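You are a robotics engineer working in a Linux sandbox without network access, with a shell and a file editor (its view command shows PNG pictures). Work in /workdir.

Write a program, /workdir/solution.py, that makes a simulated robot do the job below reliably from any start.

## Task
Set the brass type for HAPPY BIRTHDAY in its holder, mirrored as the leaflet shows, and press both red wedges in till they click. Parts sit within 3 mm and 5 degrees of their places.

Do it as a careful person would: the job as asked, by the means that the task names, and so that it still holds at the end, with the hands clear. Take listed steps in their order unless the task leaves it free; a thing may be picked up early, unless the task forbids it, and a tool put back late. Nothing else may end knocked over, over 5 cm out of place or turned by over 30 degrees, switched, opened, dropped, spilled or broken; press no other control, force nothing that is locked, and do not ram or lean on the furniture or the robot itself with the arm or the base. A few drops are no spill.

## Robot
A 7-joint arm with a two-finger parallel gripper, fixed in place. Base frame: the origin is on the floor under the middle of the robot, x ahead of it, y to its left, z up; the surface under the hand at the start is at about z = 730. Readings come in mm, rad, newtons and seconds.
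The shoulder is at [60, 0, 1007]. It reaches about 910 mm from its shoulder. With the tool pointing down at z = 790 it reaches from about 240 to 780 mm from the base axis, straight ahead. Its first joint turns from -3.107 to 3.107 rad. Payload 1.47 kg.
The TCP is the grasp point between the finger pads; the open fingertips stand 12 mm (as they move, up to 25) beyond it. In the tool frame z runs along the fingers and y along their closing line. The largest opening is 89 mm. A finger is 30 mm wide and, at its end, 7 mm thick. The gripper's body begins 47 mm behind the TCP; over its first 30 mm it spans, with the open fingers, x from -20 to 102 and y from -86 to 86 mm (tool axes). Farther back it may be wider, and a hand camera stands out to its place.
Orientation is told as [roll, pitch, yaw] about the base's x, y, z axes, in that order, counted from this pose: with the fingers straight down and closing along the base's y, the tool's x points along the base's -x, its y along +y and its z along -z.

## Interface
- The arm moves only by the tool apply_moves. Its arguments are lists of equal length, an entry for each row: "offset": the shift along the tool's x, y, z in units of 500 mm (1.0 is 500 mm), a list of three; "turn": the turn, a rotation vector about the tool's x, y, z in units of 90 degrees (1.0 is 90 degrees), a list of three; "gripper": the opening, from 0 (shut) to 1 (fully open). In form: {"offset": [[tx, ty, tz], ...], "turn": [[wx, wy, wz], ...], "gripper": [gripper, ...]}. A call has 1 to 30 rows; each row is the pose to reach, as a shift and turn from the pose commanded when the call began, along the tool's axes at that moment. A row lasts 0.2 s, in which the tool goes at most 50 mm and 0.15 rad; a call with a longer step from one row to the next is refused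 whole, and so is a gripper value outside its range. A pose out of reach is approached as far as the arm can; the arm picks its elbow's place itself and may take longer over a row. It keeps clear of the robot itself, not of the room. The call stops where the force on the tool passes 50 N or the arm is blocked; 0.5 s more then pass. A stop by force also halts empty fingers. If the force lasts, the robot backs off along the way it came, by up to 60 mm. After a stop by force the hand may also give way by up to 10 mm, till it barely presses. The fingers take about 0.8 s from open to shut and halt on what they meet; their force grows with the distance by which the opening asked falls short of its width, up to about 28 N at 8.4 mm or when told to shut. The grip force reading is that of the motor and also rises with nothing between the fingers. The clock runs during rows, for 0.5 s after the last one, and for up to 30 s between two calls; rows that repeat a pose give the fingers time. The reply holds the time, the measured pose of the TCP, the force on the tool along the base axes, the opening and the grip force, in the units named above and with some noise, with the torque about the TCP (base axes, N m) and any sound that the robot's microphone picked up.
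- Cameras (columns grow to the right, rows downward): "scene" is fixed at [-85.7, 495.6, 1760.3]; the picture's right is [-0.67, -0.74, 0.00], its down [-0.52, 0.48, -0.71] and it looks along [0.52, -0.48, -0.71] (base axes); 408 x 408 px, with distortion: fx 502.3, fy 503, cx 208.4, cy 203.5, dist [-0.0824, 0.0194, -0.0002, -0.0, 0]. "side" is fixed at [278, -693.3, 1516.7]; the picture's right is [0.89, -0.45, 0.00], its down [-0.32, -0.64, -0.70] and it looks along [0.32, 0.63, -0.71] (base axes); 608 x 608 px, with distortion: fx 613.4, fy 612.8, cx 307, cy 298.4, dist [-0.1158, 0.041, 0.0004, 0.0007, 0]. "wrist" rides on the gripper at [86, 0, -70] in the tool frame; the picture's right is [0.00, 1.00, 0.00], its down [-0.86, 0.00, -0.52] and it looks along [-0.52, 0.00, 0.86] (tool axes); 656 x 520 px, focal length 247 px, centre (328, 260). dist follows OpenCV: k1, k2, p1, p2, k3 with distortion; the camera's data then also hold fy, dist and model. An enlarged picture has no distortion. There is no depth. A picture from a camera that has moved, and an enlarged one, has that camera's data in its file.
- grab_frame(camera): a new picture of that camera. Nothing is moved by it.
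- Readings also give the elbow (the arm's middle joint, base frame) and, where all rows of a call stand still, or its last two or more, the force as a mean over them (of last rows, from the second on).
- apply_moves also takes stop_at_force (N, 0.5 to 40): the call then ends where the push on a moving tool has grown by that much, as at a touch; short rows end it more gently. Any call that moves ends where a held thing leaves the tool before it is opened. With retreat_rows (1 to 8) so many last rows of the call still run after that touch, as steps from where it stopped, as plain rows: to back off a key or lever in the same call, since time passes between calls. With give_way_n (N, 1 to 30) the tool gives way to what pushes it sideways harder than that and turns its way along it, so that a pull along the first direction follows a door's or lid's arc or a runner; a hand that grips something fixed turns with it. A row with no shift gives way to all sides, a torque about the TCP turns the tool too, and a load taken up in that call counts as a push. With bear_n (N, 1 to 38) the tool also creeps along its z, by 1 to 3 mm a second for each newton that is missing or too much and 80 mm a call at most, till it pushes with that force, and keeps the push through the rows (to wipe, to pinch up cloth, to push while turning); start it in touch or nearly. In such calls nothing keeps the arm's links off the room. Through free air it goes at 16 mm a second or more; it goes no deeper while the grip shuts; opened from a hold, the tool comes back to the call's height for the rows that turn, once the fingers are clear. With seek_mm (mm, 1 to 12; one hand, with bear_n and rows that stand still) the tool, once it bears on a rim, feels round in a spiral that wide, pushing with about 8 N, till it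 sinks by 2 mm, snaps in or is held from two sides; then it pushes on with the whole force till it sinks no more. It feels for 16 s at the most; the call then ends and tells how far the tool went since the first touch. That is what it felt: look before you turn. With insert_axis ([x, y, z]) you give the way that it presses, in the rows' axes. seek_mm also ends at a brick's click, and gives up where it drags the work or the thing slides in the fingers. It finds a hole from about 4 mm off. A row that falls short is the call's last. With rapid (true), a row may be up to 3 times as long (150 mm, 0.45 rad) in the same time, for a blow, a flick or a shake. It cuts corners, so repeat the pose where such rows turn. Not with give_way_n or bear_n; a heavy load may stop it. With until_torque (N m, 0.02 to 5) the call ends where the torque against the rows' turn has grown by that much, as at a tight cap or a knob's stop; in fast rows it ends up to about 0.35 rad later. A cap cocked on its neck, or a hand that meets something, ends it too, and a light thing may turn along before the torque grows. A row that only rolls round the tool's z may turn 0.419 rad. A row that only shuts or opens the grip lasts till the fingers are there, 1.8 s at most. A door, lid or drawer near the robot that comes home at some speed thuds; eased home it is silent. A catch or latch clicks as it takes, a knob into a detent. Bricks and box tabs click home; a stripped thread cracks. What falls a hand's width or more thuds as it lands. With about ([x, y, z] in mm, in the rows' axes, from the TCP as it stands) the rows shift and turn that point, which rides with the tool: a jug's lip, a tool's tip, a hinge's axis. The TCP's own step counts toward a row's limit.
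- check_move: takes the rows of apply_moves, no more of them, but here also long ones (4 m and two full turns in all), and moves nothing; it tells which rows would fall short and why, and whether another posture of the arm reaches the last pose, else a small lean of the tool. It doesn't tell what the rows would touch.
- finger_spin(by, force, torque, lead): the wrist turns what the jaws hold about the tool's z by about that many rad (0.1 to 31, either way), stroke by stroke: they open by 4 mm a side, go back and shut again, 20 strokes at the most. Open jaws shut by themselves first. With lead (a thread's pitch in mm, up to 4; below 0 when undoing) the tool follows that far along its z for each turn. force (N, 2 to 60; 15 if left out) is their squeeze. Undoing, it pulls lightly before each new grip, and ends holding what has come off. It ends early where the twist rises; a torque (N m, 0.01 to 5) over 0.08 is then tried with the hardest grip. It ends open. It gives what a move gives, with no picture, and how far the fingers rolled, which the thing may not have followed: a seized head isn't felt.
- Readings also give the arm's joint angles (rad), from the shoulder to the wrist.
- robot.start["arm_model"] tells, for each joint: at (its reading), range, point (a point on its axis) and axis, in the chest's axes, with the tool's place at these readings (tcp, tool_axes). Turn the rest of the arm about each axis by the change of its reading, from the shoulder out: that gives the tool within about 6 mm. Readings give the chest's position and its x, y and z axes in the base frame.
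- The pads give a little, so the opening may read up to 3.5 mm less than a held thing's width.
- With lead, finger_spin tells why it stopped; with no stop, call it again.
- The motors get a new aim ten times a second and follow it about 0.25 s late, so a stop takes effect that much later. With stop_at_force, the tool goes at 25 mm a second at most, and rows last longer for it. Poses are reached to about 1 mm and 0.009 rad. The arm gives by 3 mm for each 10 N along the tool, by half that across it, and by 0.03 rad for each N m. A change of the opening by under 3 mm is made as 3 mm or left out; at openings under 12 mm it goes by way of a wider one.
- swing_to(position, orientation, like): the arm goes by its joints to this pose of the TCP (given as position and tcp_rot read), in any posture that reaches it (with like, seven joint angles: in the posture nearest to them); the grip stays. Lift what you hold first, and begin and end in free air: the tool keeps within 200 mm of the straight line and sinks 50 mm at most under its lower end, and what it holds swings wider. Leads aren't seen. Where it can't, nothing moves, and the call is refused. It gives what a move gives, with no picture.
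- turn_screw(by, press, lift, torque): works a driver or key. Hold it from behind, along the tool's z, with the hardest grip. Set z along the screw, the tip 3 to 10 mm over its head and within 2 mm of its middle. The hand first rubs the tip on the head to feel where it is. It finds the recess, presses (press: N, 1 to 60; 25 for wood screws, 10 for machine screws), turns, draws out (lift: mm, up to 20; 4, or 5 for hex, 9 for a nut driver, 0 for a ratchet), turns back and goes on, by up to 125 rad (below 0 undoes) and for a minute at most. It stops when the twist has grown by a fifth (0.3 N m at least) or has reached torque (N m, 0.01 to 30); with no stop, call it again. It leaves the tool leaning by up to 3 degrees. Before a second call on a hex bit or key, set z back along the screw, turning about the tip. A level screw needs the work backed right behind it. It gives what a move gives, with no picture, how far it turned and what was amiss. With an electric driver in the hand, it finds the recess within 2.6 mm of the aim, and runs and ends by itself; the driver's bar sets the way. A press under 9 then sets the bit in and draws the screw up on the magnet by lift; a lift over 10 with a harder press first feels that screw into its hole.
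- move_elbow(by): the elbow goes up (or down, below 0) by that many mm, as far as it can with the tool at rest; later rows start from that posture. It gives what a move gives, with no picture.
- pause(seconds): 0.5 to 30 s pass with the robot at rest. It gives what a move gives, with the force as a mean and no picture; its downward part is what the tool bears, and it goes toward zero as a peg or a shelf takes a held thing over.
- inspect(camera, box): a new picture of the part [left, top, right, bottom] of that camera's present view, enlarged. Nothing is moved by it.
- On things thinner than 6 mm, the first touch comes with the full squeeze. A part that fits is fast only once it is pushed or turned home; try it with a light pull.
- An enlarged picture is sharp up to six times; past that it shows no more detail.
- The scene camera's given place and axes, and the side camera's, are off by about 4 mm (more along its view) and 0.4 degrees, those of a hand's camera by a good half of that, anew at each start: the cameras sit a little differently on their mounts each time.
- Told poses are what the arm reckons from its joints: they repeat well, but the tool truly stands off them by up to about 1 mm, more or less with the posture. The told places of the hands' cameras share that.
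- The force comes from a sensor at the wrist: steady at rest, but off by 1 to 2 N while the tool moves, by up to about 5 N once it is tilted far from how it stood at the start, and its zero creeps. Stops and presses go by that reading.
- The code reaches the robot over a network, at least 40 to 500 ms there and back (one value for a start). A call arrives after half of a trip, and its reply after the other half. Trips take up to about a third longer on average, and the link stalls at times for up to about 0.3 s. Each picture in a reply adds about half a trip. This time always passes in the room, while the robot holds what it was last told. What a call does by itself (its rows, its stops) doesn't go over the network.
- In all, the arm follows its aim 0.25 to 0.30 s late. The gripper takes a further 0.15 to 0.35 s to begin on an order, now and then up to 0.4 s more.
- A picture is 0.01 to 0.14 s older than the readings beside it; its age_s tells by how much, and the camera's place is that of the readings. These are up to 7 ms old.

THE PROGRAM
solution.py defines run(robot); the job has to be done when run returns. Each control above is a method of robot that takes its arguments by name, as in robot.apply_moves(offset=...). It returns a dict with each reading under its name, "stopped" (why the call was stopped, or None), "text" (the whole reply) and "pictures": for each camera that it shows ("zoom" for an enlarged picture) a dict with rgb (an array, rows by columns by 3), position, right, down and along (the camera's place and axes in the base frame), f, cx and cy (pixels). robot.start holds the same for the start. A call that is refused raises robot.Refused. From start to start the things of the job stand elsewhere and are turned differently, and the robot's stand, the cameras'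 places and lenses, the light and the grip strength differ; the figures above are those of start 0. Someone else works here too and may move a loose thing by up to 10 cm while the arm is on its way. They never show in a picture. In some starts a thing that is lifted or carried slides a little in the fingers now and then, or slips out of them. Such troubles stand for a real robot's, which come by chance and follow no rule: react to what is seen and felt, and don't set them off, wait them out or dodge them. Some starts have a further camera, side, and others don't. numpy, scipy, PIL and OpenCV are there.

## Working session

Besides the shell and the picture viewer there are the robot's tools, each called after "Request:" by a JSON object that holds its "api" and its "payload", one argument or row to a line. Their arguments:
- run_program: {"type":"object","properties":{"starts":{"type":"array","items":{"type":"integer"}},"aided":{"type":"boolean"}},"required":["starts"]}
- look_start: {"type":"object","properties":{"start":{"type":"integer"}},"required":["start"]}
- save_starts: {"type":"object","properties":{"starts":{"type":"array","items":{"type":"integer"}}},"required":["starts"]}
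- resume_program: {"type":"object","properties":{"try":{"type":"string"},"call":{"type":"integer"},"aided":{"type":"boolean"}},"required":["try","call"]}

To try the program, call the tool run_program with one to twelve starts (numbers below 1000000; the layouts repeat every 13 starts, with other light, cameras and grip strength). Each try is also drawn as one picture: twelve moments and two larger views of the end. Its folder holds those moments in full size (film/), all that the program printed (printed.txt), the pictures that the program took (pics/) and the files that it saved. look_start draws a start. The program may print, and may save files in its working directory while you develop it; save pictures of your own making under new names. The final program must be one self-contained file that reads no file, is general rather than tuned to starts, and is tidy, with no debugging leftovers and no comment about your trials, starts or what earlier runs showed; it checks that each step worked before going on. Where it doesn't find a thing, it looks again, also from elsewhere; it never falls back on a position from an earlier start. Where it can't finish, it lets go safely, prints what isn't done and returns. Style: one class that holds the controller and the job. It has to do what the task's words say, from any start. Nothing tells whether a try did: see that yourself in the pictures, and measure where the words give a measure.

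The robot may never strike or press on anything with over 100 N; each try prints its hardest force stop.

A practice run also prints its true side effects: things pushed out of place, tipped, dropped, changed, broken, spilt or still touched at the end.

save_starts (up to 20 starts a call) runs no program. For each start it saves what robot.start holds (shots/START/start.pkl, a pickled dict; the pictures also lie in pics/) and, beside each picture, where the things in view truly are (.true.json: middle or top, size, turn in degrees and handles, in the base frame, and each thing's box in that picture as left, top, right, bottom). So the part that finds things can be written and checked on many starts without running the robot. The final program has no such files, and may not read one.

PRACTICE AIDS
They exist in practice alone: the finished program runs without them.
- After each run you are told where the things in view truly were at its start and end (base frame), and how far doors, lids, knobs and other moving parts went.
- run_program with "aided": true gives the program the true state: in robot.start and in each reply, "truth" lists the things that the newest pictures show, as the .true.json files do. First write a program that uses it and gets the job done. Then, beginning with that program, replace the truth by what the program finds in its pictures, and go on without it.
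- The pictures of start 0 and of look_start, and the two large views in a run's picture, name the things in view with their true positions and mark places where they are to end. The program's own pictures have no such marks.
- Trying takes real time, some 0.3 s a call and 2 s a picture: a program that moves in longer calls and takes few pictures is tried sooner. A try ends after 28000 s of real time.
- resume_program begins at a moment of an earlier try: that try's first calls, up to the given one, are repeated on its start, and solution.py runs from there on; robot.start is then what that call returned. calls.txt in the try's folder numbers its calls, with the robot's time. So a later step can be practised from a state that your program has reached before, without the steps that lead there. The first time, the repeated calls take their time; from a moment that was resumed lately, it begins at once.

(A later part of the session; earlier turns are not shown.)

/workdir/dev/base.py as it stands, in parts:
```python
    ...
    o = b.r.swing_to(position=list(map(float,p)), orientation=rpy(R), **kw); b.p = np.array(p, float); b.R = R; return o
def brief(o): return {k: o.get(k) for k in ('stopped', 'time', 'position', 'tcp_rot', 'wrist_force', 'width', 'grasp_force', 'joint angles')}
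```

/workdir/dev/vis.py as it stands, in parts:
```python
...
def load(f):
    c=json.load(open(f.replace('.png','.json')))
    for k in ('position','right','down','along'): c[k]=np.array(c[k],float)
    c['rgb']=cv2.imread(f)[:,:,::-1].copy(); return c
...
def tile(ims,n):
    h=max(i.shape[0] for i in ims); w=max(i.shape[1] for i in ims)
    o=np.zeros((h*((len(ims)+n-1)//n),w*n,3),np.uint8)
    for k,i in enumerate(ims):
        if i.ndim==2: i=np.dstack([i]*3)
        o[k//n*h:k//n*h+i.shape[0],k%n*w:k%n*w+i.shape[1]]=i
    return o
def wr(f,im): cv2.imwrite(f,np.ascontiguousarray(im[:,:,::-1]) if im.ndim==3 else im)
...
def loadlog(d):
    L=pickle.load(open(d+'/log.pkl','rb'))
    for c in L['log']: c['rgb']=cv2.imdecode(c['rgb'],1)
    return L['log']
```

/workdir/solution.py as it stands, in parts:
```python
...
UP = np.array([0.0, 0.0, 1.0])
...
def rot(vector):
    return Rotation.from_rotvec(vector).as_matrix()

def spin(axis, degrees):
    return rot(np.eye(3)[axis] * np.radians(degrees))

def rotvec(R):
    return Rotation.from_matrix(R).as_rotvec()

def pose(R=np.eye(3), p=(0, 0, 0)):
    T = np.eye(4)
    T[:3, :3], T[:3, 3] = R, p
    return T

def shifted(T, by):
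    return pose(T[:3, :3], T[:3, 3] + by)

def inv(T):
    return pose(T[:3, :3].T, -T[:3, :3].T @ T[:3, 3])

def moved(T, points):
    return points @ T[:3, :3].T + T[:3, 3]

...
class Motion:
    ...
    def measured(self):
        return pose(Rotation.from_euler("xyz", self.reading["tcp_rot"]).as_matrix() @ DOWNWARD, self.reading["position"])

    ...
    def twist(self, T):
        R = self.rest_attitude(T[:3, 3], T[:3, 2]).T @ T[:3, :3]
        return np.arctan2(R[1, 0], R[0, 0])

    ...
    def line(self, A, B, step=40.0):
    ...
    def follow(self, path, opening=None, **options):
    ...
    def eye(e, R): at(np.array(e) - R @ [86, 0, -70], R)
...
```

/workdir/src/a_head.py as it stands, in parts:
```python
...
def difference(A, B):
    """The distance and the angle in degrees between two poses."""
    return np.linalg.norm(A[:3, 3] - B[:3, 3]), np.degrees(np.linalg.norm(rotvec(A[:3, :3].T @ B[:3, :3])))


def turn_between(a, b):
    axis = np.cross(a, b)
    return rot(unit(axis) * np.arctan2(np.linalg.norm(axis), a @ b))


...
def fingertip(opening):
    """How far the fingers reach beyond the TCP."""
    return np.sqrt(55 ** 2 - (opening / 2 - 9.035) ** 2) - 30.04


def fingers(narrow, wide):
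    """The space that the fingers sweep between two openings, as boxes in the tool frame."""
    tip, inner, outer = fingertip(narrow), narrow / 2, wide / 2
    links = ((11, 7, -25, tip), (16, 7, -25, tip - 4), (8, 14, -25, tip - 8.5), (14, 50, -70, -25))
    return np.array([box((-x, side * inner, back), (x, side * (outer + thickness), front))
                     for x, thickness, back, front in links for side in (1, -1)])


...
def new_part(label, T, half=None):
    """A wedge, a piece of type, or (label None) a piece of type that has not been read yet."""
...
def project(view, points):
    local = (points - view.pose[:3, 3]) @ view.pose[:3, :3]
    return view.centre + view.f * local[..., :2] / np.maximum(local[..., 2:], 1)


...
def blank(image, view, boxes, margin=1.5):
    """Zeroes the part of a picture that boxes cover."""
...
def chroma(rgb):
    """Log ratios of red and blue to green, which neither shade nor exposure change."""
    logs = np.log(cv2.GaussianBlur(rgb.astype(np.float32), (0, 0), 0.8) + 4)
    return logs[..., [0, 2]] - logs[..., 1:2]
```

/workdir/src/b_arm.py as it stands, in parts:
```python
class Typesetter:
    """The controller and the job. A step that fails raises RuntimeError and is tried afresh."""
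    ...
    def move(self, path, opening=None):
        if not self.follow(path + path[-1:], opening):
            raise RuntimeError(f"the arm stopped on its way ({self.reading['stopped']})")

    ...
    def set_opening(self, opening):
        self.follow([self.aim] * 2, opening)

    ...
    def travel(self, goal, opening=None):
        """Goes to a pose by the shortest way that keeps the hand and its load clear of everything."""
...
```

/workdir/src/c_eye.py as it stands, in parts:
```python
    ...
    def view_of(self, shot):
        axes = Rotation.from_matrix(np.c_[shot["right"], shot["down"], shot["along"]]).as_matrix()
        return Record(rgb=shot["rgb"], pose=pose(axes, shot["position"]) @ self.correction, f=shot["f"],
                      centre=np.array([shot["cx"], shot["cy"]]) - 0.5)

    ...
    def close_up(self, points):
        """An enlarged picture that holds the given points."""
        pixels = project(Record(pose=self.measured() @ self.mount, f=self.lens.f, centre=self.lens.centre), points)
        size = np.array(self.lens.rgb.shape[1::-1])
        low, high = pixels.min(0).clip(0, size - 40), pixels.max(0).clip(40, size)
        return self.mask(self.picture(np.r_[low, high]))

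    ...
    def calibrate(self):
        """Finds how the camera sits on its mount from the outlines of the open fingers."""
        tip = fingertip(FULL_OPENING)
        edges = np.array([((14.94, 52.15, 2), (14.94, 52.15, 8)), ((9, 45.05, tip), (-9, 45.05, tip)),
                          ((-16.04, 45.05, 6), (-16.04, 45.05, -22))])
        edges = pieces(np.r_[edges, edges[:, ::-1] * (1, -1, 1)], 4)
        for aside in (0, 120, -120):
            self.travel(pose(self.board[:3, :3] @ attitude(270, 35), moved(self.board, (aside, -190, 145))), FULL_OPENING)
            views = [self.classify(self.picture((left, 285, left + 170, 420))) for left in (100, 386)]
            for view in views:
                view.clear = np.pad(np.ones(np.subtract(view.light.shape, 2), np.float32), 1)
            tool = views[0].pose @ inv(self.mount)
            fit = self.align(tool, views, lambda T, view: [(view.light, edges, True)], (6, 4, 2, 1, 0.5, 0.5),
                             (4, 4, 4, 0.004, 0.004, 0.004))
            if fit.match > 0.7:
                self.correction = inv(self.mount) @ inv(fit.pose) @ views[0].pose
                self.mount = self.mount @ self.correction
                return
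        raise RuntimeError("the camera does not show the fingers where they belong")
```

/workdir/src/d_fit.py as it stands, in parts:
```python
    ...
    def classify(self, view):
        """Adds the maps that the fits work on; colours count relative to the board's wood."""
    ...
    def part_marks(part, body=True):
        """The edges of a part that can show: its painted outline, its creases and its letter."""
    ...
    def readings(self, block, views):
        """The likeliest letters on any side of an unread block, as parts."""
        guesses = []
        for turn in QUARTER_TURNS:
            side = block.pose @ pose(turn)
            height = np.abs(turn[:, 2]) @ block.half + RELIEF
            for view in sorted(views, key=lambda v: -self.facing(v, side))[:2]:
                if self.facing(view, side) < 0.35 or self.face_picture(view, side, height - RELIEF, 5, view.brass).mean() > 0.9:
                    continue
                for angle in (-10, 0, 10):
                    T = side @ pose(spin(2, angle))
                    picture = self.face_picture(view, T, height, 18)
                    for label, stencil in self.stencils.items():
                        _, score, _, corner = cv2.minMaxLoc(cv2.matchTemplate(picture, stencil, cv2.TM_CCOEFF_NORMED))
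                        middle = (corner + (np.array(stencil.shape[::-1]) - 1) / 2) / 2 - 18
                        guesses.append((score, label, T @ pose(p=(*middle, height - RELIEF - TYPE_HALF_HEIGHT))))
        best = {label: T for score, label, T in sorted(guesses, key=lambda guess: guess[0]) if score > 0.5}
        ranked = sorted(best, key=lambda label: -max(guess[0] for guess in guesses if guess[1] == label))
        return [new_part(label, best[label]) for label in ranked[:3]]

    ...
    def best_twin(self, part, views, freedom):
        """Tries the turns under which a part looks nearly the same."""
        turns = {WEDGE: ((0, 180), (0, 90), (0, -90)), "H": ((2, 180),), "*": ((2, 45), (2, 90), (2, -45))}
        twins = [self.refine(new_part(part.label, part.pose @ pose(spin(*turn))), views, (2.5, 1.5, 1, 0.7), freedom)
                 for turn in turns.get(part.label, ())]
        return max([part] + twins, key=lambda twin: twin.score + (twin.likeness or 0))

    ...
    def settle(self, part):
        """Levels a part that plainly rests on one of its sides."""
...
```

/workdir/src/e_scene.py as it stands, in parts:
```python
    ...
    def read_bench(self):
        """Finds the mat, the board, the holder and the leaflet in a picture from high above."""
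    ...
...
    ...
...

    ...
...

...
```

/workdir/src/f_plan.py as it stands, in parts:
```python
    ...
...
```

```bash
        self.spots = BENCH_GRID[::5, ::5][free[::5, ::5]]
        return True

    def find_leaflet(self, white, table):
        """The leaflet's pose, with its origin in the middle of its foot and its y up the sheet."""
        for outline in self.patches(white, 3):
            corners = cv2.approxPolyDP(cv2.convexHull(outline), 12, True)[:, 0].astype(float)
            a, b = min(zip(corners, np.roll(corners, 1, 0)), key=lambda side: np.linalg.norm(np.mean(side, 0) - self.board[:2, 3]))
            if abs(np.linalg.norm(b - a) / 2 - LEAFLET_HALF_WIDTH) < 40:
                middle, back = np.r_[(a + b) / 2, table], np.cross(UP, unit(np.r_[b - a, 0]))
                back *= np.sign(back @ (middle - self.board[:3, 3]))
                return pose(np.c_[np.cross(back, UP), back, UP] @ spin(0, 90 - LEAFLET_LEAN), middle)
        return None

    def fit_holder(self, views, reaches, freedom):
        outline = pieces(rim(*HOLDER_HALF[:2]), 10)
        return self.align(self.holder, views, lambda T, view: [(view.grey, outline, True)], reaches, freedom,
                          drift=0.4 if len(views) > 1 else 0.01)

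    def fit_bench(self, views, reaches, rise):
        """Fits the outlines of holder, board and leaflet; rise is the doubt about their height."""
        fit = self.fit_holder(views, reaches, (8, 8, rise, 0, 0, 0.05))
        lift, self.holder = UP * (fit.pose - self.holder)[2, 3], fit.pose
        slab = solid([(z, *BOARD_HALF[:2]) for z in (-BOARD_HALF[2], BOARD_HALF[2])])

        def board_marks(T, view):
            return [(view.warm, pieces(silhouette(slab, moved(inv(T), view.pose[:3, 3]))[0], 20), True)]

        self.board = self.align(shifted(self.board, lift), views, board_marks, reaches, (8, 8, 0, 0, 0, 0.05)).pose
        if self.leaflet is not None:
            corners = np.array([(-1, 150, 0), (-1, 0, 0), (1, 0, 0), (1, 150, 0)]) * (LEAFLET_HALF_WIDTH, 1, 1)
            outline = pieces(zip(corners, corners[1:]), 20)
            axes = np.c_[self.leaflet[:3, 0], np.cross(UP, self.leaflet[:3, 0]), UP]
            self.leaflet = self.align(shifted(self.leaflet, lift), views, lambda T, view: [(view.warm, outline, True)],
                                      reaches, (8, 8, 0, 0.05, 0, 0.05), axes).pose
        return fit.match

    def find_bench(self):
        """Looks round for the board, calibrates the camera and looks at the board again."""
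        for bearing, reach in ((0, 480), (30, 480), (-30, 480), (0, 560), (60, 480), (-60, 480)):
            self.swing(pose(attitude(180 + bearing, 25), spin(2, bearing) @ (reach, 0, TABLE_GUESS + 370)))
            self.set_opening(FULL_OPENING)
            if self.read_bench():
                self.calibrate()
                self.travel(pose(self.board[:3, :3] @ attitude(270, 25), moved(self.board, (0, -130, 365))))
                if self.read_bench():
                    return
        raise RuntimeError("the board with the holder is not to be seen")

    def fixtures(self):
        """The handle and the leaflet, whose colours must not be taken for parts."""
        found = [self.holder @ box((-11, HOLDER_HALF[1], -18), (11, 148, 5))]
        if self.leaflet is not None:
            found.append(self.leaflet @ box((-LEAFLET_HALF_WIDTH, -2, -10), (LEAFLET_HALF_WIDTH, LEAFLET_HEIGHT, 0)))
        return found

    def table(self):
        return np.array([box((-2000, -2000, 0), (2000, 2000, self.board[2, 3] - BOARD_HALF[2]))])

    def hulls(self, but=None):
        """The boxes of all parts, loose and set."""
        return ([part.pose @ part.hull for part in self.parts if part is not but]
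                + [self.holder @ slot.place @ slot.part.hull for slot in self.slots if slot.filled])

    def obstacles(self, but=None):
        (x, y, z), (length, width) = HOLDER_HALF, CHANNEL_HALF
        walls = [box((-x, ROW_OFFSET + width, -2 * z), (x, y, 0)), box((length, -y, -2 * z), (x, y, 0)),
                 box((-x, 0, -2 * z), (x, ROW_OFFSET - width, 0)), box((-x, 0, -2 * z), (x, y, -CHANNEL_DEPTH))]
        walls = [self.holder @ pose(spin(2, turn)) @ wall for wall in walls for turn in (0, 180)]
        return np.r_[self.table(), [self.board @ box(-BOARD_HALF, BOARD_HALF)], walls + self.fixtures() + self.hulls(but)]

    def on_bench(self, view):
        """The pixels of a picture in which a loose part might show."""
        rows, columns = np.mgrid[:view.rgb.shape[0]:4, :view.rgb.shape[1]:4]
        rays = np.dstack([(np.dstack([columns, rows]) - view.centre) / view.f, np.ones(rows.shape)]) @ view.pose[:3, :3].T
        points = view.pose[:3, 3] + rays * ((self.board[2, 3] - view.pose[2, 3]) / np.minimum(rays[..., 2:], -0.05))
        inside = sample(self.bench.astype(np.float32), (points - BENCH_GRID[0, 0])[..., 1::-1] / 4)
        return blank(cv2.resize(inside, view.rgb.shape[1::-1]) * view.clear, view, self.fixtures(), 1)

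    def weigh(self, views, paint, but=None):
        """Gives each picture its evidence for unknown parts: 1 on paint, -1 off it, 0 on what is known."""
        for view in views:
            view.evidence = blank((2 * getattr(view, paint) - 1) * self.on_bench(view), view, self.hulls(but))

    def detect(self, views):
        """Adds the parts that account for the pictures' paint, the plainest first."""
        places = BENCH_GRID + UP * (self.level(BENCH_GRID, -15)[..., None] + 9)
        pixels = [project(view, places) for view in views]
        seen = [sample(self.on_bench(view), spots) for view, spots in zip(views, pixels)]
        for paint in ("red", "brass"):
            self.weigh(views, paint)
            untried = self.bench.copy()
            for _ in range(30):
                votes = sum(cv2.GaussianBlur(np.maximum(sample(view.evidence, spots), 0), (0, 0), 2) * weight
                            for view, spots, weight in zip(views, pixels, seen)) / np.maximum(sum(seen), 1) * untried
                place = places[np.unravel_index(votes.argmax(), votes.shape)]
                if votes.max() < 0.1:
                    break
                untried &= np.linalg.norm(places - place, axis=2) > 8
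                if any(self.sees(view, place) for view in views):
                    part = self.recognise(place, views, paint)
                    if part.score > 0.25:
                        self.parts.append(part)
                        for view in views:
                            blank(view.evidence, view, [part.pose @ part.hull])

    def survey(self):
        """Takes stock of everything from six places above the board."""
        views = []
        for x, y, tilt in ((240, -190, 36), (0, -190, 36), (-240, -190, 36), (-220, 40, 10), (0, 40, 10), (220, 40, 10)):
            eye = moved(self.board, np.r_[(x, y) + self.rng.uniform(-15, 15, 2), 320])
            stand = self.eye_at(eye, self.board[:3, :3] @ attitude(270, tilt))
            if self.reaches(stand):
                self.travel(stand, FULL_OPENING)
                views.append(self.mosaic())
        if self.fit_bench(views, (6, 3, 1.5, 1), 5) < 0.4:
            raise RuntimeError("the holder is not where it was")
        for slot in self.slots:
            slot.filled = slot.tried and self.seated(slot, views)
        self.parts = []
        self.detect(views)

    def look_round(self, part):
        """Looks closely at a part from its sides, and replaces it by what that shows."""
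        place, views = part.pose[:3, 3], []
        movers, obstacles = hand(FULL_OPENING, FULL_OPENING), self.obstacles()
        side = part.pose[:3, np.abs(part.pose[2, :3]).argmin()]
        stands = []
        for yaw in 180 + np.degrees(np.arctan2(side[1], side[0])) + np.arange(4) * 90:
            for tilt, aside, distance in itertools.product((-15, -5, 5, 20, 35), (0, 20, -20), (180, 240)):
                R = attitude(yaw + aside, tilt)
                stand = self.eye_at(place - distance * R @ self.mount[:3, :3] @ unit(np.array([0, -0.1, 1])), R)
                if gaps(stand @ movers, obstacles)[0] > 15 and self.reaches(stand):
                    stands.append(stand)
                    break
        for stand in sorted(stands, key=self.twist, reverse=bool(self.twist(self.aim) > 0)):
            self.travel(stand, FULL_OPENING)
            views.append(self.classify(self.close_up(place + CORNERS * 28)))
        self.weigh(views, part.paint, part)
        found = self.recognise(place, views, part.paint)
        if found.score < 0.3:
            raise RuntimeError("a part is not where it was")
        found.staged, found.studied = part.staged, True
        self.parts = [found if other is part else other for other in self.parts]

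    def expect_nothing_new(self, view, place):
        """Makes sure that a picture shows no unknown part near a place."""
        grid = place + np.stack(np.meshgrid(np.arange(-45, 46.0), np.arange(-45, 46.0), 0.0), -1)[:, :, 0]
        unknown = blank(np.maximum(view.brass, view.red) * self.on_bench(view), view, self.hulls(), 5)
        if (sample(unknown, project(view, grid)) > 0.8).sum() > 100:
            raise RuntimeError("something lies where nothing was")

    def seated(self, slot, views):
        """Whether the pictures show the right part standing in a slot."""
        goal = self.holder @ slot.place
        views = [view for view in views if self.sees(view, moved(goal, UP * 12))]
        if not views:
            return False
        views = sorted(views, key=lambda view: -self.facing(view, goal))[:3]
        wedge = slot.part.label == WEDGE
        part = self.refine(new_part(slot.part.label, goal), views, (2.5, 1.5, 1, 0.7), (2, 2, 3 if wedge else 1, 0.03, 0.03, 0.03),
                           body=wedge)
        error = np.abs(inv(goal) @ part.pose)[:3, 3]
        return bool(part.score > 0.3 and (wedge or (part.likeness or 0) > 0.8) and (error < (2.2, 2.2, 8 if wedge else 2.5)).all()
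                    and difference(goal, part.pose)[1] < 5)

E
cat > src/f_plan.py <<'E'
    # ---------------------------------------------------------------- planning a move

    @staticmethod
    def lay_out():
        """The slots of both rows in reading order, then those of the wedges."""
        types, wedges = [], []
        for row, y in zip(ROWS, (ROW_OFFSET, -ROW_OFFSET)):
            edge = CHANNEL_HALF[0]
            for label in list(row) + [WEDGE]:
                part = new_part(label, pose())
                x = (edge - CHANNEL_HALF[0]) / 2 if label == WEDGE else edge - 0.1 - part.half[0]
                edge = x - part.half[0]
                slot = Record(part=part, place=pose(p=(x, y, part.half[2] - CHANNEL_DEPTH)),
                              tried=False, filled=False, locked=False)
                (wedges if label == WEDGE else types).append(slot)
        return types + wedges

    @staticmethod
    def grips(part):
        """Ways to hold a part, in its own frame: the tool's axes with many places for the TCP."""
        depth, offset = (grid.ravel() for grid in np.meshgrid((3, 4, 5, 6, 6.5, 7, 8, 10, 13, 16, 19), np.arange(-14.0, 15)))
        for axis, sign, angle in itertools.product(range(3), (1, -1), range(0, 360, 5)):
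            y, z = np.eye(3)[axis] * sign, spin(axis, angle)[:, (axis + 1) % 3]
            if abs(part.pose[2, axis]) > 0.65 or part.pose[2, :3] @ z > -0.45:
                continue
            R, low, high = np.c_[np.cross(y, z), y, z], -part.half, part.half.copy()
            if part.label == WEDGE and axis != 2:
                low[2] = WEDGE_LEVELS[1][0]
            ranges = [[part.hull[k, 3]] if k == axis else np.arange(low[k] + 0.5, high[k]) for k in range(3)]
            section = np.array(list(itertools.product(*ranges))) @ R
            middle, width, tip = section.mean(0), 2 * part.hull[axis, axis], section[:, 2].min() - 0.5 + depth
            corner = np.hypot(np.maximum(np.abs(section[:, 0] - (middle[0] + offset)[:, None]) - 9, 0),
                              np.maximum(section[:, 2] - tip[:, None] + 6, 0))
            area = (corner < 6).sum(1) * (0.3 if axis == 2 and part.label is not None else 1)
            places = np.c_[middle[0] + offset, np.full(len(tip), middle[1]), tip - fingertip(width)] @ R.T
            quality = 18 * np.minimum(area / 160, 1) - 0.2 * np.abs(offset) - 0.05 * depth
            yield Record(R=R, width=width, places=places[area > 25], quality=quality[area > 25])

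    def rests(self, part, slot, anyhow=False):
        """The poses that would bring a part nearer to its slot, each with its worth.

        Those on the mat are given at the base's origin.
        """
        found = [Record(pose=self.holder @ slot.place, slot=slot, worth=80)] if part.label == slot.part.label else []
        for up in (UP, *np.eye(3)[:2], *-np.eye(3)):
            now = part.pose[2, :3] @ up
            if part.label is None:
                worth, useful = 30, now < 0.5 if part.staged else now > 0.7
            else:
                worth = 30 + 30 * up[2]
                useful = up[2] > -1 and up[2] - part.pose[2, 2] > (0.5 if part.staged else -0.5)
            if useful or anyhow:
                R = spin(0, 180) if up[2] < 0 else turn_between(up, UP)
                height = self.board[2, 3] - BOARD_HALF[2] - moved(pose(R) @ part.hull, CORNERS)[:, 2].min()
                found.append(Record(pose=pose(R, UP * height), slot=None, worth=worth))
        return found

    @staticmethod
    def room(T, grips, spread, obstacles):
        """The hand's clearance for each place of a family of grips on a part at T."""
        middle = grips.places.mean(0)
        return gaps(T @ pose(grips.R, middle) @ hand(grips.width, grips.width + 2 * spread), obstacles,
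                    (grips.places - middle) @ T[:3, :3].T)

    def options(self, part, slot, families, spread):
        """Pairs of a grip and a rest with room at both ends, best first; no spread means it is held already."""
        obstacles, options = self.obstacles(part), []
        rests = self.rests(part, slot, not spread)
        for grips in families:
            merit, tool = grips.quality, part.pose @ pose(grips.R)
            if spread:
                room = self.room(part.pose, grips, spread, obstacles)
                merit = np.where(room > 0.8, merit + 4 * np.minimum(room, 3.5) + 2 * spread, -np.inf)
                merit += 20 * -tool[2, 2] - abs(self.twist(tool)) ** 2 / 2
            for rest in rests if np.isfinite(merit).any() else ():
                upright = -(rest.pose[:3, :3] @ grips.R)[2, 2]
                if upright < (0.85 if rest.slot else 0.45) or abs((rest.pose[:3, :3] @ grips.R)[2, 1]) > 0.1:
                    continue
                room = self.room(rest.pose, grips, 3, obstacles if rest.slot else self.table())
                total = np.where(room > (1.2 if spread else 0.1), merit + 3 * np.minimum(room, 2), -np.inf)
                if np.isfinite(total.max()):
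                    options.append(Record(grip=pose(grips.R, grips.places[total.argmax()]), width=grips.width, rest=rest,
                                          opening=grips.width + 2 * spread,
                                          merit=total.max() + rest.worth + (60 if rest.slot else 20) * (upright - 1)))
        return options

    def destination(self, part, option):
        """Where an option puts the part: in its slot, or on a free spot of the mat; None if it cannot."""
        if option.rest.slot:
            goals = [option.rest.pose]
        else:
            others = np.array([other.pose[:3, 3] for other in self.parts if other is not part] + [self.holder[:3, 3]])
            nearest = np.linalg.norm((self.spots[:, None] - others)[..., :2], axis=2).min(1)
            cost = np.linalg.norm(self.spots - self.holder[:3, 3] * (1, 1, 0), axis=1) - 5 * np.minimum(nearest, 100)
            goals = [pose(spin(2, yaw), spot) @ option.rest.pose
                     for spot in self.spots[np.argsort(cost)[:12:4]] for yaw in range(0, 360, 20)]

            def strain(goal):
                tool = goal @ option.grip
                outward = tool[:3, 2] @ unit(goal[:3, 3] * (1, 1, 0))
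                return abs(self.twist(tool) - self.twist(part.pose @ option.grip) / 2) + 3 * abs(outward + 0.1)
            goals.sort(key=strain)
        movers, obstacles = hand(option.width, option.width + 6), self.obstacles(part)
        for goal in goals[:24]:
            tool = goal @ option.grip
            if (option.rest.slot or gaps(tool @ movers, obstacles[1:])[0] > 12) \
                    and self.reaches(tool, shifted(tool, UP * 35), tool @ pose(p=-UP * HOVER)):
                return goal
        return None

    def plan(self, part, slot):
        """The best way to take a part and put it in its slot, or at least nearer to that."""
        families = [grips for grips in self.grips(part) if len(grips.places)]
        spreads = (5.5, 3.5) if part.label is None else (4, 2)
        options = [option for spread in spreads for option in self.options(part, slot, families, spread)]
        obstacles = self.obstacles(part)
        for option in sorted(options, key=lambda option: self.rng.normal(0, 0.2 + slot.failures) - option.merit):
            tool = part.pose @ option.grip
            hover = tool @ pose(p=-UP * HOVER)
            if gaps(hover @ hand(option.width, option.opening), obstacles)[0] > 5 \
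                    and self.reaches(tool, hover, shifted(tool, UP * 45)):
                option.goal = self.destination(part, option)
                if option.goal is not None:
                    return option
        return None

    def replan(self, slot):
        """The best place for the part in the hand, as it is held now."""
        width = 2 * np.abs(self.grip[:3, 1]) @ np.diag(self.held.hull)[:3]
        family = Record(R=self.grip[:3, :3], width=width, places=self.grip[None, :3, 3], quality=np.zeros(1))
        for option in sorted(self.options(self.held, slot, [family], 0), key=lambda option: -option.merit):
            option.goal = self.destination(self.held, option)
            if option.goal is not None:
                return option
        raise RuntimeError("the part cannot be put down as it is held")

E
sed -i 's/tried=False, filled=False, locked=False)/tried=False, filled=False, locked=False, failures=0)/' src/f_plan.py
cat > build.py <<'E'
import sys,glob
s=''.join(open(f).read() for f in sorted(glob.glob('/workdir/src/*.py')))
for f in sys.argv[1:]: s+='\n\n'+open(f).read()
open('/workdir/solution.py','w').write(s)
E
```

```text
(no output)
```

```bash
cd /workdir; cat > src/g_job.py <<'E'
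    # ---------------------------------------------------------------- handling one part

    def relocate(self, part):
        """Corrects a part's pose by a close look; tells whether it lay about as expected."""
        view = self.classify(self.close_up(part.pose[:3, 3] + CORNERS * (38, 38, 12)))
        freedom = (2.5, 2.5, 0.5, 0.005, 0.005, 0.08) if part.flat else (2, 2, 1, 0.05, 0.05, 0.08)
        found = self.best_twin(self.refine(part, [view], (4, 2.5, 1.5, 1, 0.7), freedom), [view], freedom)
        if found.score < 0.3 or (found.likeness or 1) < 0.8:
            raise RuntimeError("a part is not where it was")
        distance, angle = difference(part.pose, found.pose)
        part.pose = found.pose
        self.expect_nothing_new(view, part.pose[:3, 3])
        return distance < 4 and angle < 6

    def pick(self, part, slot):
        """Takes a part and lifts it; gives the plan for it, or None if there is none."""
        for _ in range(3):
            plan = self.plan(part, slot)
            if plan is None:
                return None
            self.travel(part.pose @ plan.grip @ pose(p=-UP * HOVER), plan.opening)
            if self.relocate(part):
                break
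        else:
            raise RuntimeError("a part does not show clearly")
        tool = part.pose @ plan.grip
        self.move(self.line(self.aim, tool @ pose(p=-UP * (HOVER - 15))))
        short = self.feel(tool)
        if short > 3:
            raise RuntimeError("the fingers met something on their way to a part")
        self.set_opening(0)
        if not -5 < self.reading["width"] - plan.width < 3:
            raise RuntimeError("the fingers did not close on the part as planned")
        self.held, self.grip = part, plan.grip
        self.move(self.line(self.aim, shifted(self.aim, UP * 45), 15))
        return plan

    def check_hold(self):
        """Finds by sight how the part sits in the fingers."""
        part, tool = self.held, self.measured()
        if self.reading["width"] < 3:
            raise RuntimeError("the part slipped out of the fingers")
        part.pose = tool @ inv(self.grip)
        view = self.classify(self.close_up(part.pose[:3, 3] + CORNERS * 22))

        def fit(x, z, pitch):
            start = new_part(part.label, tool @ pose(spin(1, pitch), (x, 0, z + 20)) @ pose(p=-UP * 20) @ inv(self.grip), part.half)
            return self.refine(start, [view], (3, 2, 1.2, 0.7, 0.7), (2, 0.3, 2, 0.003, 0.06, 0.003), tool[:3, :3])

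        found = fit(0, 0, 0)
        if found.score < 0.55:
            found = max([found] + [fit(*guess) for guess in itertools.product((-5, 0, 5), (-3, 3), (-20, 0, 20))],
                        key=lambda fitted: fitted.score)
        if found.score < 0.3:
            raise RuntimeError("the part does not sit in the fingers as expected")
        part.pose, self.grip = found.pose, inv(found.pose) @ tool

    def check_place(self, plan):
        """Makes sure that the place below is free, and finds the holder anew if that is the place."""
        if not plan.rest.slot:
            place = plan.goal[:3, 3]
            return self.expect_nothing_new(self.classify(self.close_up(place + CORNERS * (45, 45, 12))), place)
        view = self.classify(self.close_up(moved(self.holder, CORNERS * (HOLDER_HALF + 6))))
        self.expect_nothing_new(view, plan.goal[:3, 3])
        blank(view.clear, view, self.hulls())
        fit = self.fit_holder([view], (4, 2, 1, 0.7), (2, 2, 1, 0.003, 0.003, 0.01))
        if fit.match < 0.5:
            raise RuntimeError("the holder is not where it was")
        self.holder = pose(turn_between(fit.pose[:3, 2], UP) @ fit.pose[:3, :3], fit.pose[:3, 3])
        plan.goal = self.holder @ plan.rest.slot.place

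    def put(self, plan, slot):
        """Carries the held part to its place and sets it down."""
        for _ in range(4):
            self.travel(shifted(plan.goal @ self.grip, UP * 32))
            before = self.grip
            self.check_hold()
            self.check_place(plan)
            distance, angle = difference(before, self.grip)
            if distance < 1.5 and angle < 2.5:
                break
            plan = self.replan(slot)
        part, tool = self.held, plan.goal @ self.grip
        beside = shifted(tool, -2 * self.holder[:3, 0] * (bool(plan.rest.slot) and part.label != WEDGE))
        self.move(self.line(self.aim, shifted(beside, UP * 27)))
        short = self.feel(shifted(beside, UP * 0.3), 6)
        if short > (8 if plan.rest.slot and part.label == WEDGE else 2.5):
            self.follow(self.line(self.aim, shifted(beside, UP * 32), 15))
            raise RuntimeError("the part met something on its way down")
        if plan.rest.slot and part.label != WEDGE:
            self.feel(shifted(self.aim, (tool - beside)[:3, 3]), 6)
        self.let_go(plan.width + 6)
        part.staged, part.studied = not plan.rest.slot, False
        self.settle(part)
        if plan.rest.slot:
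            self.parts = [other for other in self.parts if other is not part]
            slot.tried = True
            slot.filled = self.seated(slot, [self.classify(self.close_up(plan.goal[:3, 3] + CORNERS * 25))])
            if not slot.filled:
                raise RuntimeError("the part does not stand in its slot")

    def let_go(self, opening):
        """Opens the fingers and draws them back."""
        if self.held is not None:
            self.held.pose = self.measured() @ inv(self.grip)
        self.set_opening(opening)
        self.held = None
        self.move(self.line(self.aim, self.aim @ pose(p=-UP * HOVER), 20))

    # ---------------------------------------------------------------- the job

    def advance(self, slot):
        """Does the next thing that brings the right part nearer to a slot."""
        label = slot.part.label
        known = sorted((part for part in self.parts if part.label == label), key=lambda part: (not part.staged, -part.pose[2, 2]))
        unread = sorted((part for part in self.parts if part.label is None and label != WEDGE),
                        key=lambda part: np.abs(np.sort(part.half) - np.sort(slot.part.half)).sum())
        for part in known + [part for part in unread if not part.studied] + unread:
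            if part.label is None and not part.studied:
                return self.look_round(part)
            plan = self.pick(part, slot)
            if plan is not None:
                return self.put(plan, slot)
        raise RuntimeError(f"no {label} is to be had")

    def work(self):
        self.find_bench()
        self.survey()
        for slot in self.slots:
            while not slot.filled:
                self.advance(slot)


def run(robot):
    Typesetter(robot).work()
E
cat > dev/log.py <<'E'
import pickle, time, traceback, os
np.set_printoptions(precision=2, suppress=True, linewidth=200)
def P(*a): print(*a, flush=True)
class Spy:
    def __init__(s, r): s.r = r; s.start = r.start; s.Refused = r.Refused; s.n = 0; s.t = 0; s.fmax = 0
    def __getattr__(s, k):
        f = getattr(s.r, k)
        def g(**kw):
            o = f(**kw); s.n += 1; s.t = o.get('time', s.t) or s.t
            if 'wrist_force' in o:
                snd = {a: b for a, b in o.items() if 'sound' in a and b}
                LOG.write(f"{s.n} {s.t:.1f} {k} rows={len(kw.get('offset', []))} { {a: b for a, b in kw.items() if a not in ('offset', 'turn', 'gripper', 'like')} } p={np.array(o['position'])} F={np.array(o['wrist_force'])} w={o['width']} q={np.array(o['joint angles'])} {o['stopped'] or ''} {snd or ''}\n"); LOG.flush()
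                if o['stopped'] or snd: P('   !', s.n, o['stopped'], snd, np.array(o['wrist_force']))
            return o
        return g
def overlay(job, view, part, size=200, mm=60):
    c = part.pose[:3, 3]; z = size / mm * np.linalg.norm(c - view.pose[:3, 3]) / view.f
    M = np.c_[np.eye(2) * z, size / 2 - z * project(view, c)]; im = cv2.warpAffine(view.rgb, M, (size, size)); raw = im.copy()
    for (_, seg, _), col in zip(job.part_marks(part)(part.pose, view)[::-1], ((0, 255, 255), (255, 0, 255), (0, 0, 255))):
        for a, b in (project(view, moved(part.pose, seg)) * z + M[:, 2]) if len(seg) else []:
            cv2.line(im, tuple((a * 16).astype(int)), tuple((b * 16).astype(int)), col, 1, cv2.LINE_AA, 4)
    return im
def nm(p): return f"{p.label} {p.pose[:3, 3].round(1)} up{p.pose[2, :3].round(2)} q{p.score:.2f} L{p.likeness or 0:.2f}"
class Dev(Typesetter):
    def __init__(s, r):
        global LOG
        LOG = open('moves.txt', 'w'); s.fits = []; s.sheet = []; s.k = 0
        super().__init__(Spy(r))
    def say(s, *a): P(f'[{s.robot.n} {s.robot.t:.0f}s]', *a); LOG.write('# ' + ' '.join(map(str, a)) + '\n')
    def state(s):
        d = {k: v for k, v in s.__dict__.items() if k not in ('robot', 'fits', 'sheet', 'reading', 'stencils', 'lens', 'bench', 'spots')}
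        pickle.dump({k: v for k, v in s.__dict__.items() if k in ('bench', 'spots')}, open('bench.pkl', 'wb'))
        with open('states.pkl', 'ab') as f: pickle.dump((s.robot.n, d), f)
    def refine(s, part, views, *a, **k):
        r = super().refine(part, views, *a, **k); s.fits = s.fits[-30:] + [(r, views)]; return r
    def snap(s, tag, best=None):
        if not s.fits: return
        r, views = max(s.fits, key=lambda f: f[0].score + (f[0].likeness or 0)) if best is None else (best, s.fits[-1][1])
        for v in views[:4]:
            im = overlay(s, v, r); cv2.putText(im, f'{s.robot.n} {tag} {r.label} {r.score:.2f} {r.likeness or 0:.2f}', (2, 12), 0, .4, (255, 255, 255)); s.sheet.append(im)
        s.fits = []
        return r
    def flush(s):
        for k in range(0, len(s.sheet), 35):
            ims = s.sheet[k:k + 35]; ims = ims + [np.zeros_like(ims[0])] * (-len(ims) % 7)
            cv2.imwrite(f'sheet{k // 35}.jpg', np.vstack([np.hstack(ims[i:i + 7]) for i in range(0, len(ims), 7)])[..., ::-1])
    def calibrate(s):
        super().calibrate(); s.say('cal', s.correction[:3, 3], rotvec(s.correction[:3, :3]) * 100)
    def survey(s):
        t = time.time(); super().survey(); s.fits = []
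        s.say('survey', len(s.parts), 'holder', s.holder[:3, 3], rotvec(s.holder[:3, :3])[2].round(4), 'board', s.board[:3, 3], 'leaf', None if s.leaflet is None else (s.leaflet[:3, 3], s.leaflet[:3, 1]), f'{time.time() - t:.0f}s', ''.join('#' if x.filled else '.' for x in s.slots))
        P('    ' + ' '.join(f'{str(p.label)[0]}{p.score:.2f}' for p in s.parts))
        for p in s.parts: LOG.write('#   ' + nm(p) + '\n')
    def look_round(s, part):
        s.fits = []
        try: super().look_round(part)
        finally:
            r = s.snap('round'); s.say('round', nm(part), '->', r and nm(r))
    def plan(s, part, slot):
        t = time.time(); o = super().plan(part, slot)
        if o is None: s.say('NO PLAN', nm(part)); return o
        T = part.pose @ o.grip; U = o.goal @ o.grip
        s.say('plan', nm(part), '->', 'SLOT' if o.rest.slot else f'mat{o.goal[:3, 3].round()} up{o.goal[2, :3].round()}', f'merit {o.merit:.0f} w{o.width:.0f}/{o.opening:.0f} tilt {np.degrees(np.arccos(-T[2, 2])):.0f}/{np.degrees(np.arccos(min(1, -U[2, 2]))):.0f} tw {s.twist(T):.1f}/{s.twist(U):.1f} g{o.grip[:3, 3].round(1)} {time.time() - t:.1f}s')
        return o
    def relocate(s, part):
        s.fits = []; a = part.pose
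        try: return super().relocate(part)
        finally:
            r = s.snap('hover'); s.say('  hover d', (r.pose - a)[:3, 3], f'{difference(a, r.pose)[1]:.1f}deg q{r.score:.2f} L{r.likeness or 0:.2f}')
    def check_hold(s):
        s.fits = []; g = s.grip
        try: return super().check_hold()
        finally:
            r = s.snap('hold')
            if r: D = inv(s.grip)[:3, 3] - inv(g)[:3, 3]; s.say('  hold d', D, np.degrees(rotvec(inv(s.grip)[:3, :3] @ g[:3, :3])), f'q{r.score:.2f} L{r.likeness or 0:.2f} w{s.reading["width"]}')
    def fit_holder(s, views, *a):
        f = super().fit_holder(views, *a)
        if len(views) == 1: s.say('  holder', f.pose[:3, 3], (rotvec(f.pose[:3, :3] @ spin(2, 90)) * 100), f'm{f.match:.2f}')
        return f
    def feel(s, goal, *a):
        r = super().feel(goal, *a); s.say('  feel', (s.measured() - goal)[:3, 3], 'F', np.array(s.reading['wrist_force'])); return r
    def seated(s, slot, views):
        s.fits = []; ok = super().seated(slot, views); r = s.snap('set') if len(views) == 1 or not ok else None
        if r: D = inv(s.holder @ slot.place) @ r.pose; s.say('  seated', slot.part.label, ok, D[:3, 3], np.degrees(rotvec(D[:3, :3])), f'q{r.score:.2f} L{r.likeness or 0:.2f}')
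        return ok
    def advance(s, slot):
        s.state()
        try: return super().advance(slot)
        except Exception as e: s.say('TROUBLE', repr(e)); raise
def run(robot):
    job = Dev(robot)
    try: job.work()
    except Exception: traceback.print_exc(file=__import__('sys').stdout)
    finally: job.flush(); job.say('end')
E
python build.py dev/log.py
cat > dev/t2.py <<'E'
import sys,pickle,time; sys.path.insert(0,'dev')
from vis import loadlog
exec(open('solution.py').read())
for k in range(13):
    L=loadlog(f'data/{k}'); x=pickle.load(open(f'data/m{k}.pkl','rb'))['x']
    st=pickle.load(open('shots/0/start.pkl','rb')); st.update(L[0]['reading']); st['pictures']={'wrist':L[0]}
    q=[]
    R=Record(start=st,grab_frame=lambda **k:{'pictures':{'wrist':q.pop(0)}},inspect=lambda **k:{'pictures':{'zoom':q.pop(0)}})
    s=Typesetter(R); s.travel=lambda *a:None
    over=[c for c in L if c['tag']=='over'][0]; q[:]=[over]; t=time.time(); a=s.read_bench(); t=time.time()-t
    q[:]=[c for c in L if c['tag']=='finger'][1:]; al=s.align; M=[]
    s.align=lambda *a,**k:(M.append(al(*a,**k)),M[-1])[1]
    s.calibrate(); m=M[0].match; q[:]=[over]; b=s.read_bench()
    print(k,a,b,round(t,1),round(m,2),s.correction[:3,3]-x[:3],rotvec(s.correction[:3,:3])*100-x[3:6],'H',s.holder[:3,3]-x[6:9],s.holder[:2,1],'B',(s.board-s.holder)[:3,3],'L',(s.leaflet-s.board)[:3,3],s.leaflet[:3,1],[round(float(m.match),2) for m in M[1:]],len(s.spots))
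cv2.imwrite('/tmp/o.png',s.bench.astype(np.uint8)*255)
E
python dev/t2.py
```

```text
Traceback (most recent call last):
  File "/workdir/dev/t2.py", line 13, in <module>
    s.calibrate(); m=M[0].match; q[:]=[over]; b=s.read_bench()
    ~~~~~~~~~~~^^
  File "<string>", line 427, in calibrate
  File "<string>", line 383, in picture
  File "/workdir/dev/t2.py", line 8, in <lambda>
    R=Record(start=st,grab_frame=lambda **k:{'pictures':{'wrist':q.pop(0)}},inspect=lambda **k:{'pictures':{'zoom':q.pop(0)}})
                                                                                                                   ~~~~~^^^
IndexError: pop from empty list
```

```bash
cd /workdir; python - <<'E'
s=open('src/c_eye.py').read()
s=s.replace('''        edges = np.array([((14.94, 52.15, 2), (14.94, 52.15, 8)), ((9, 45.05, tip), (-9, 45.05, tip)),
                          ((-16.04, 45.05, 6), (-16.04, 45.05, -22))])''','''        edges = np.array([((14.94, 52.15, 8), (14.94, 52.15, 2)), ((-9, 45.05, 12), (9, 45.05, 12)),
                          ((-16.04, 45.05, -22), (-16.04, 45.05, 6))])''').replace("        tip = fingertip(FULL_OPENING)\n","")
open('src/c_eye.py','w').write(s)
E
python build.py dev/log.py; python dev/t2.py
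```

```text
0 True True 0.1 1.0 [ 2.46 -1.03  0.  ] [-0.17 -0.76 -0.17] H [ 1.48  0.11 -0.11] [ 1. -0.] B [ 33.8   11.81 -22.5 ] L [164.41  -6.4   -4.5 ] [0.44 0.   0.9 ] [0.42, 0.48, 0.5] 280Traceback (most recent call last):
  File "/workdir/dev/t2.py", line 13, in <module>
    s.calibrate(); m=M[0].match; q[:]=[over]; b=s.read_bench()
    ~~~~~~~~~~~^^
  File "<string>", line 425, in calibrate
TypeError: 'NoneType' object is not subscriptable
```

```bash
cd /workdir; cat > /tmp/t3.py <<'E'
import sys,pickle,time; sys.path.insert(0,'dev')
from vis import loadlog,tile,wr
exec(open('solution.py').read())
X=pickle.load(open('/tmp/calx.pkl','rb')); print(X[:7]); ims=[]
for k in range(13):
    L=loadlog(f'data/{k}'); x=pickle.load(open(f'data/m{k}.pkl','rb'))['x']
    st=pickle.load(open('shots/0/start.pkl','rb')); st.update(L[0]['reading']); st['pictures']={'wrist':L[0]}
    q=[]
    R=Record(start=st,grab_frame=lambda **k:{'pictures':{'wrist':q.pop(0)}},inspect=lambda **k:{'pictures':{'zoom':q.pop(0)}})
    s=Typesetter(R); s.travel=lambda *a:None; m0=s.mount
    M=[]
    for c in L:
        if c['tag'].endswith('0'): s.reading=c['reading']; M.append(inv(s.measured())@s.view_of(c).pose)
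    M=np.array(M); s.reading=st
    over=[c for c in L if c['tag']=='over'][0]; q[:]=[over]; a=s.read_bench()
    v=s.view_of(over); ims.append(((np.abs(chroma(v.rgb) - s.wood).max(2) < 0.09)*255).astype(np.uint8)[:300])
    s.board=np.eye(4); q[:]=[c for c in L if c['tag']=='finger'][1:]; s.calibrate()
    print(k,a,(m0-M.mean(0))[:3,3],M[:,:3,3].std(0),rotvec(m0[:3,:3].T@M[0,:3,:3])*100,'|',s.correction[:3,3],rotvec(s.correction[:3,:3])*100,'joint',x[:6])
wr('/tmp/o.png',tile(ims[:6],2))
E
python /tmp/t3.py
```

```text
[ 14.94   7.1  -16.04  45.05  43.26  95.06 757.  ]
0 True [-0.85 -1.77 -0.43] [0.48 0.45 0.15] [-0.06 -0.29 -0.23] | [ 1.86 -0.68 -0.04] [ 0.   -0.   -0.04] joint [-0.61  0.35 -0.04  0.18  0.75  0.13]
1 False [-0.05  2.36  0.11] [0.51 0.59 0.18] [0.06 0.27 0.09] | [-0.91  0.84  0.11] [0.02 0.02 0.02] joint [ 1.32  1.06  0.24  0.28 -0.21 -0.23]
2 False [-0.04  1.53 -0.15] [0.44 0.55 0.21] [-0.15  0.08 -0.07] | [-0.7 -2.9  2.8] [ 0.03 -0.08 -0.21] joint [ 0.87 -2.41  2.57  0.55 -0.2  -0.4 ]
3 False [-0.99  0.72  0.17] [0.4  0.4  0.31] [-0.05 -0.09 -0.13] | [-1.66 -1.23  3.03] [ 0.   -0.11 -0.23] joint [-0.61 -0.05  3.63  0.48 -0.39 -0.36]
4 True [1.28 1.34 0.02] [0.55 0.57 0.33] [ 0.02 -0.1  -0.13] | [1.69 0.68 1.35] [0.01 0.07 0.14] joint [ 3.3  -0.41  0.75  0.04 -0.14  0.06]
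5 True [-0.18  2.16 -0.21] [0.7  0.67 0.18] [ 0.34  0.01 -0.04] | [-1.82 -3.03 -2.77] [ 0.01 -0.11 -0.26] joint [ 0.58 -2.39 -3.27 -0.02 -0.54 -0.62]
6 True [1.85 0.36 0.06] [0.47 0.54 0.26] [-0.21  0.04 -0.03] | [2.86 1.49 3.34] [-0.03 -0.03 -0.06] joint [ 3.96 -0.41  2.67 -0.28 -0.61  0.05]
7 True [-1.23  0.05 -0.23] [0.42 0.45 0.21] [0.19 0.23 0.1 ] | [ 1.54 -0.92  1.55] [-0.02 -0.12 -0.36] joint [ 1.28  0.76  1.78  0.38 -0.08 -0.71]
8 True [-1.77  1.08  0.12] [0.49 0.45 0.23] [-0.02  0.26 -0.05] | [-0.16  0.26  0.1 ] [0.02 0.1  0.26] joint [ 1.11  1.95  1.    0.33 -0.33  0.31]
9 False [ 0.6  -2.04  0.02] [0.58 0.62 0.19] [ 0.25  0.22 -0.01] | [ 2.12  0.37 -2.09] [0.02 0.08 0.29] joint [ 0.28  0.01 -2.39 -0.1  -0.01  0.84]
10 False [1.72 0.59 0.23] [0.39 0.61 0.26] [ 0.05 -0.11 -0.  ] | [-0.22  0.53 -0.34] [ 0.01 -0.08 -0.1 ] joint [ 1.25 -1.37 -0.86 -0.31 -0.66  0.07]
11 True [-1.64  0.64 -0.19] [0.45 0.54 0.35] [ 0.03 -0.16  0.09] | [-1.5  -1.4  -0.82] [0.02 0.02 0.03] joint [-0.62  0.69 -0.41  0.62  0.03  0.07]
12 False [0.22 1.76 0.45] [0.45 0.52 0.14] [ 0.23 -0.25 -0.  ] | [-1.84  0.5   5.37] [ 0.02 -0.05 -0.07] joint [ 0.23  0.2   5.6  -0.08 -0.24 -0.24]
```

View /tmp/o.png

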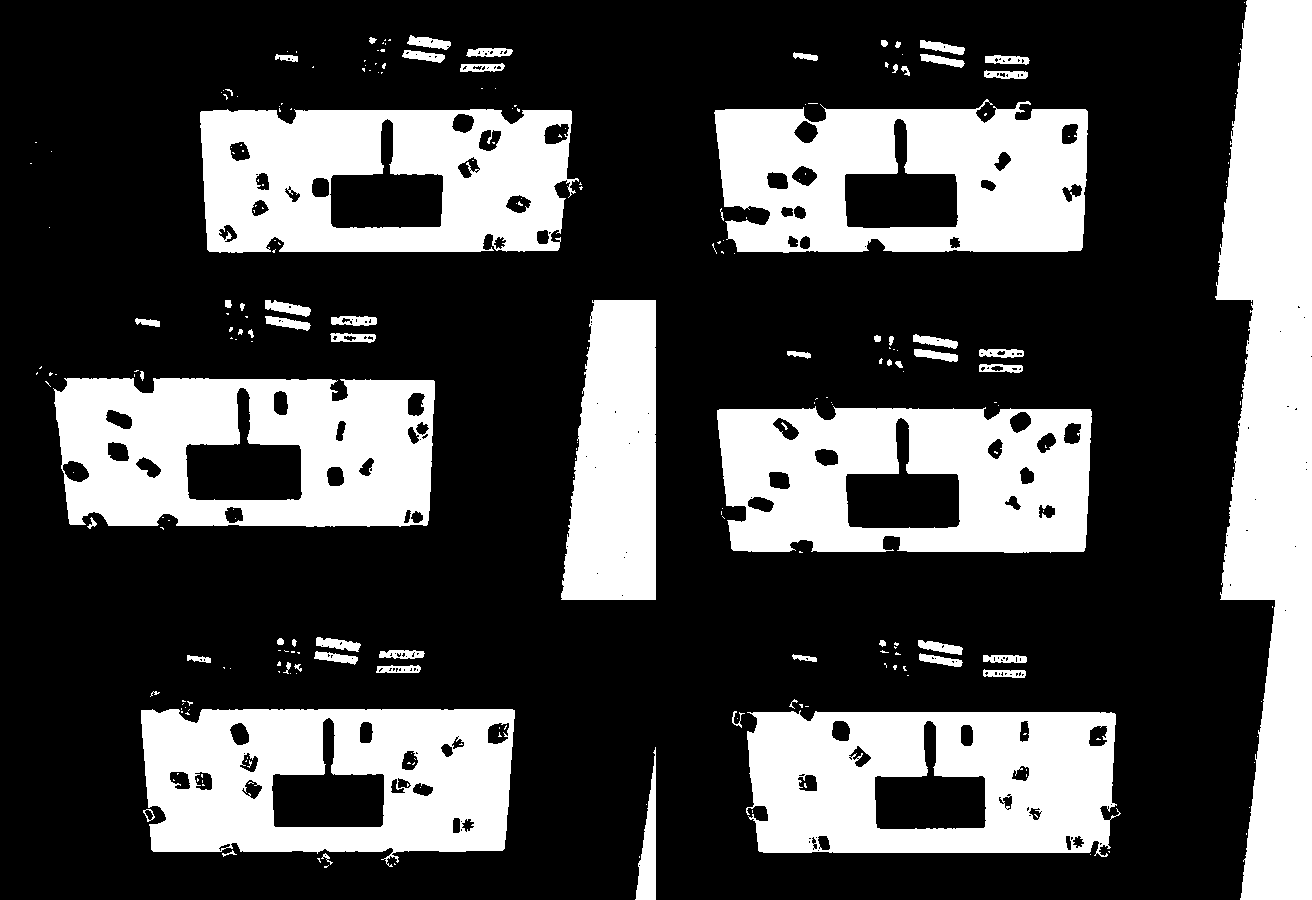

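```bash
cd /workdir; cat > /tmp/t4.py <<'E'
import sys,pickle,time; sys.path.insert(0,'dev')
from vis import loadlog,tile,wr
exec(open('solution.py').read())
from scipy.optimize import least_squares
np.set_printoptions(precision=2)
s=Typesetter.__new__(Typesetter); s.correction=np.eye(4)
for k in (1,6,9,0):
    L=loadlog(f'data/{k}'); A=[];B=[]
    for c in L:
        if c['tag'].endswith('0') or c['tag'] in('start','over'):
            s.reading=c['reading']; M=inv(s.measured())@s.view_of(c).pose; A.append(s.measured()); B.append(s.view_of(c).pose)
            if k==1: print(c['tag'],np.array(c['reading']['position']),np.array(c['reading']['tcp_rot']),M[:3,3],rotvec(M[:3,:3]@spin(2,-90))*100)
    M0=inv(A[1])@B[1]
    tw=lambda x: pose(rot(x[3:]/100),x[:3])
    def res(x):
        return np.array([np.r_[D[:3,3],rotvec(D[:3,:3])*100] for a,b in zip(A,B) for D in [inv(b)@shifted(a,x[6:9])@M0@tw(x[:6])]]).ravel()
    r=least_squares(res,np.zeros(9)); print(k,r.x,(M0@tw(r.x[:6]))[:3,3],r.fun.reshape(-1,6).std(0))
E
python /tmp/t4.py
```

```text
start [278.5 397.9 992.9] [0. 0. 0.] [ 85.6    1.37 -70.1 ] [  0.16 -54.33   0.16]
over [ 479.9    0.3 1099.9] [ 0.    0.44 -3.14] [ 85.58  -1.02 -69.79] [ -0.06 -54.41  -0.01]
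finger0 [432.4 149.9 879.7] [-0.    0.61  3.14] [ 85.71  -1.13 -70.6 ] [ -0.13 -54.27   0.17]
survey0 [381.9 -90.  951.4] [0.   0.42 3.14] [ 85.57  -1.43 -69.99] [ -0.18 -54.31   0.12]
survey0 [382.6 150.2 950.9] [ 0.01  0.42 -3.14] [ 85.5   -1.37 -70.3 ] [ -0.05 -54.31   0.15]
survey0 [381.9 390.3 951.6] [0.   0.42 3.14] [ 85.47  -1.48 -69.98] [ -0.07 -54.35   0.09]
survey0 [589.8 370.6 976.2] [ 0.    0.18 -3.14] [ 85.65  -0.69 -70.39] [  0.03 -54.29   0.22]
survey0 [589.8 149.5 976. ] [0.   0.18 3.14] [ 85.57  -1.51 -70.16] [ -0.17 -54.43   0.16]
survey0 [589.5 -70.1 975.8] [0.   0.18 3.14] [ 85.61  -1.41 -70.19] [ -0.14 -54.25   0.12]
holder0 [577.5 150.2 845. ] [0.   0.   3.14] [ 85.84  -1.04 -70.03] [ -0.06 -54.45   0.16]
holder0 [597.6 170.  845.2] [ 0.   -0.    1.57] [ 84.66   0.04 -70.17] [ -0.03 -54.31   0.03]
holder0 [597.4 130.1 844.9] [ 0.    0.   -1.57] [ 86.87   0.16 -70.31] [  0.1  -54.34   0.18]
1 [ 1.06  0.3  -0.74  0.07 -0.04  0.13  0.04  1.25 -0.42] [ 85.7    0.04 -70.58] [0.23 0.12 0.2  0.06 0.1  0.06]
6 [ 0.39 -1.27  0.07 -0.06 -0.06  0.14 -1.12  0.22  0.25] [ 85.62  -0.   -69.98] [0.22 0.12 0.12 0.09 0.06 0.07]
9 [-1.24 -0.23 -0.37  0.07 -0.06 -0.02 -0.37 -1.23 -0.16] [ 85.71  -0.05 -70.38] [0.17 0.17 0.12 0.14 0.12 0.06]
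0 [-1.19  0.25  0.2  -0.1   0.06 -0.03  0.43 -0.96  0.01] [ 85.71  -0.01 -70.21] [0.23 0.16 0.17 0.1  0.13 0.09]
```

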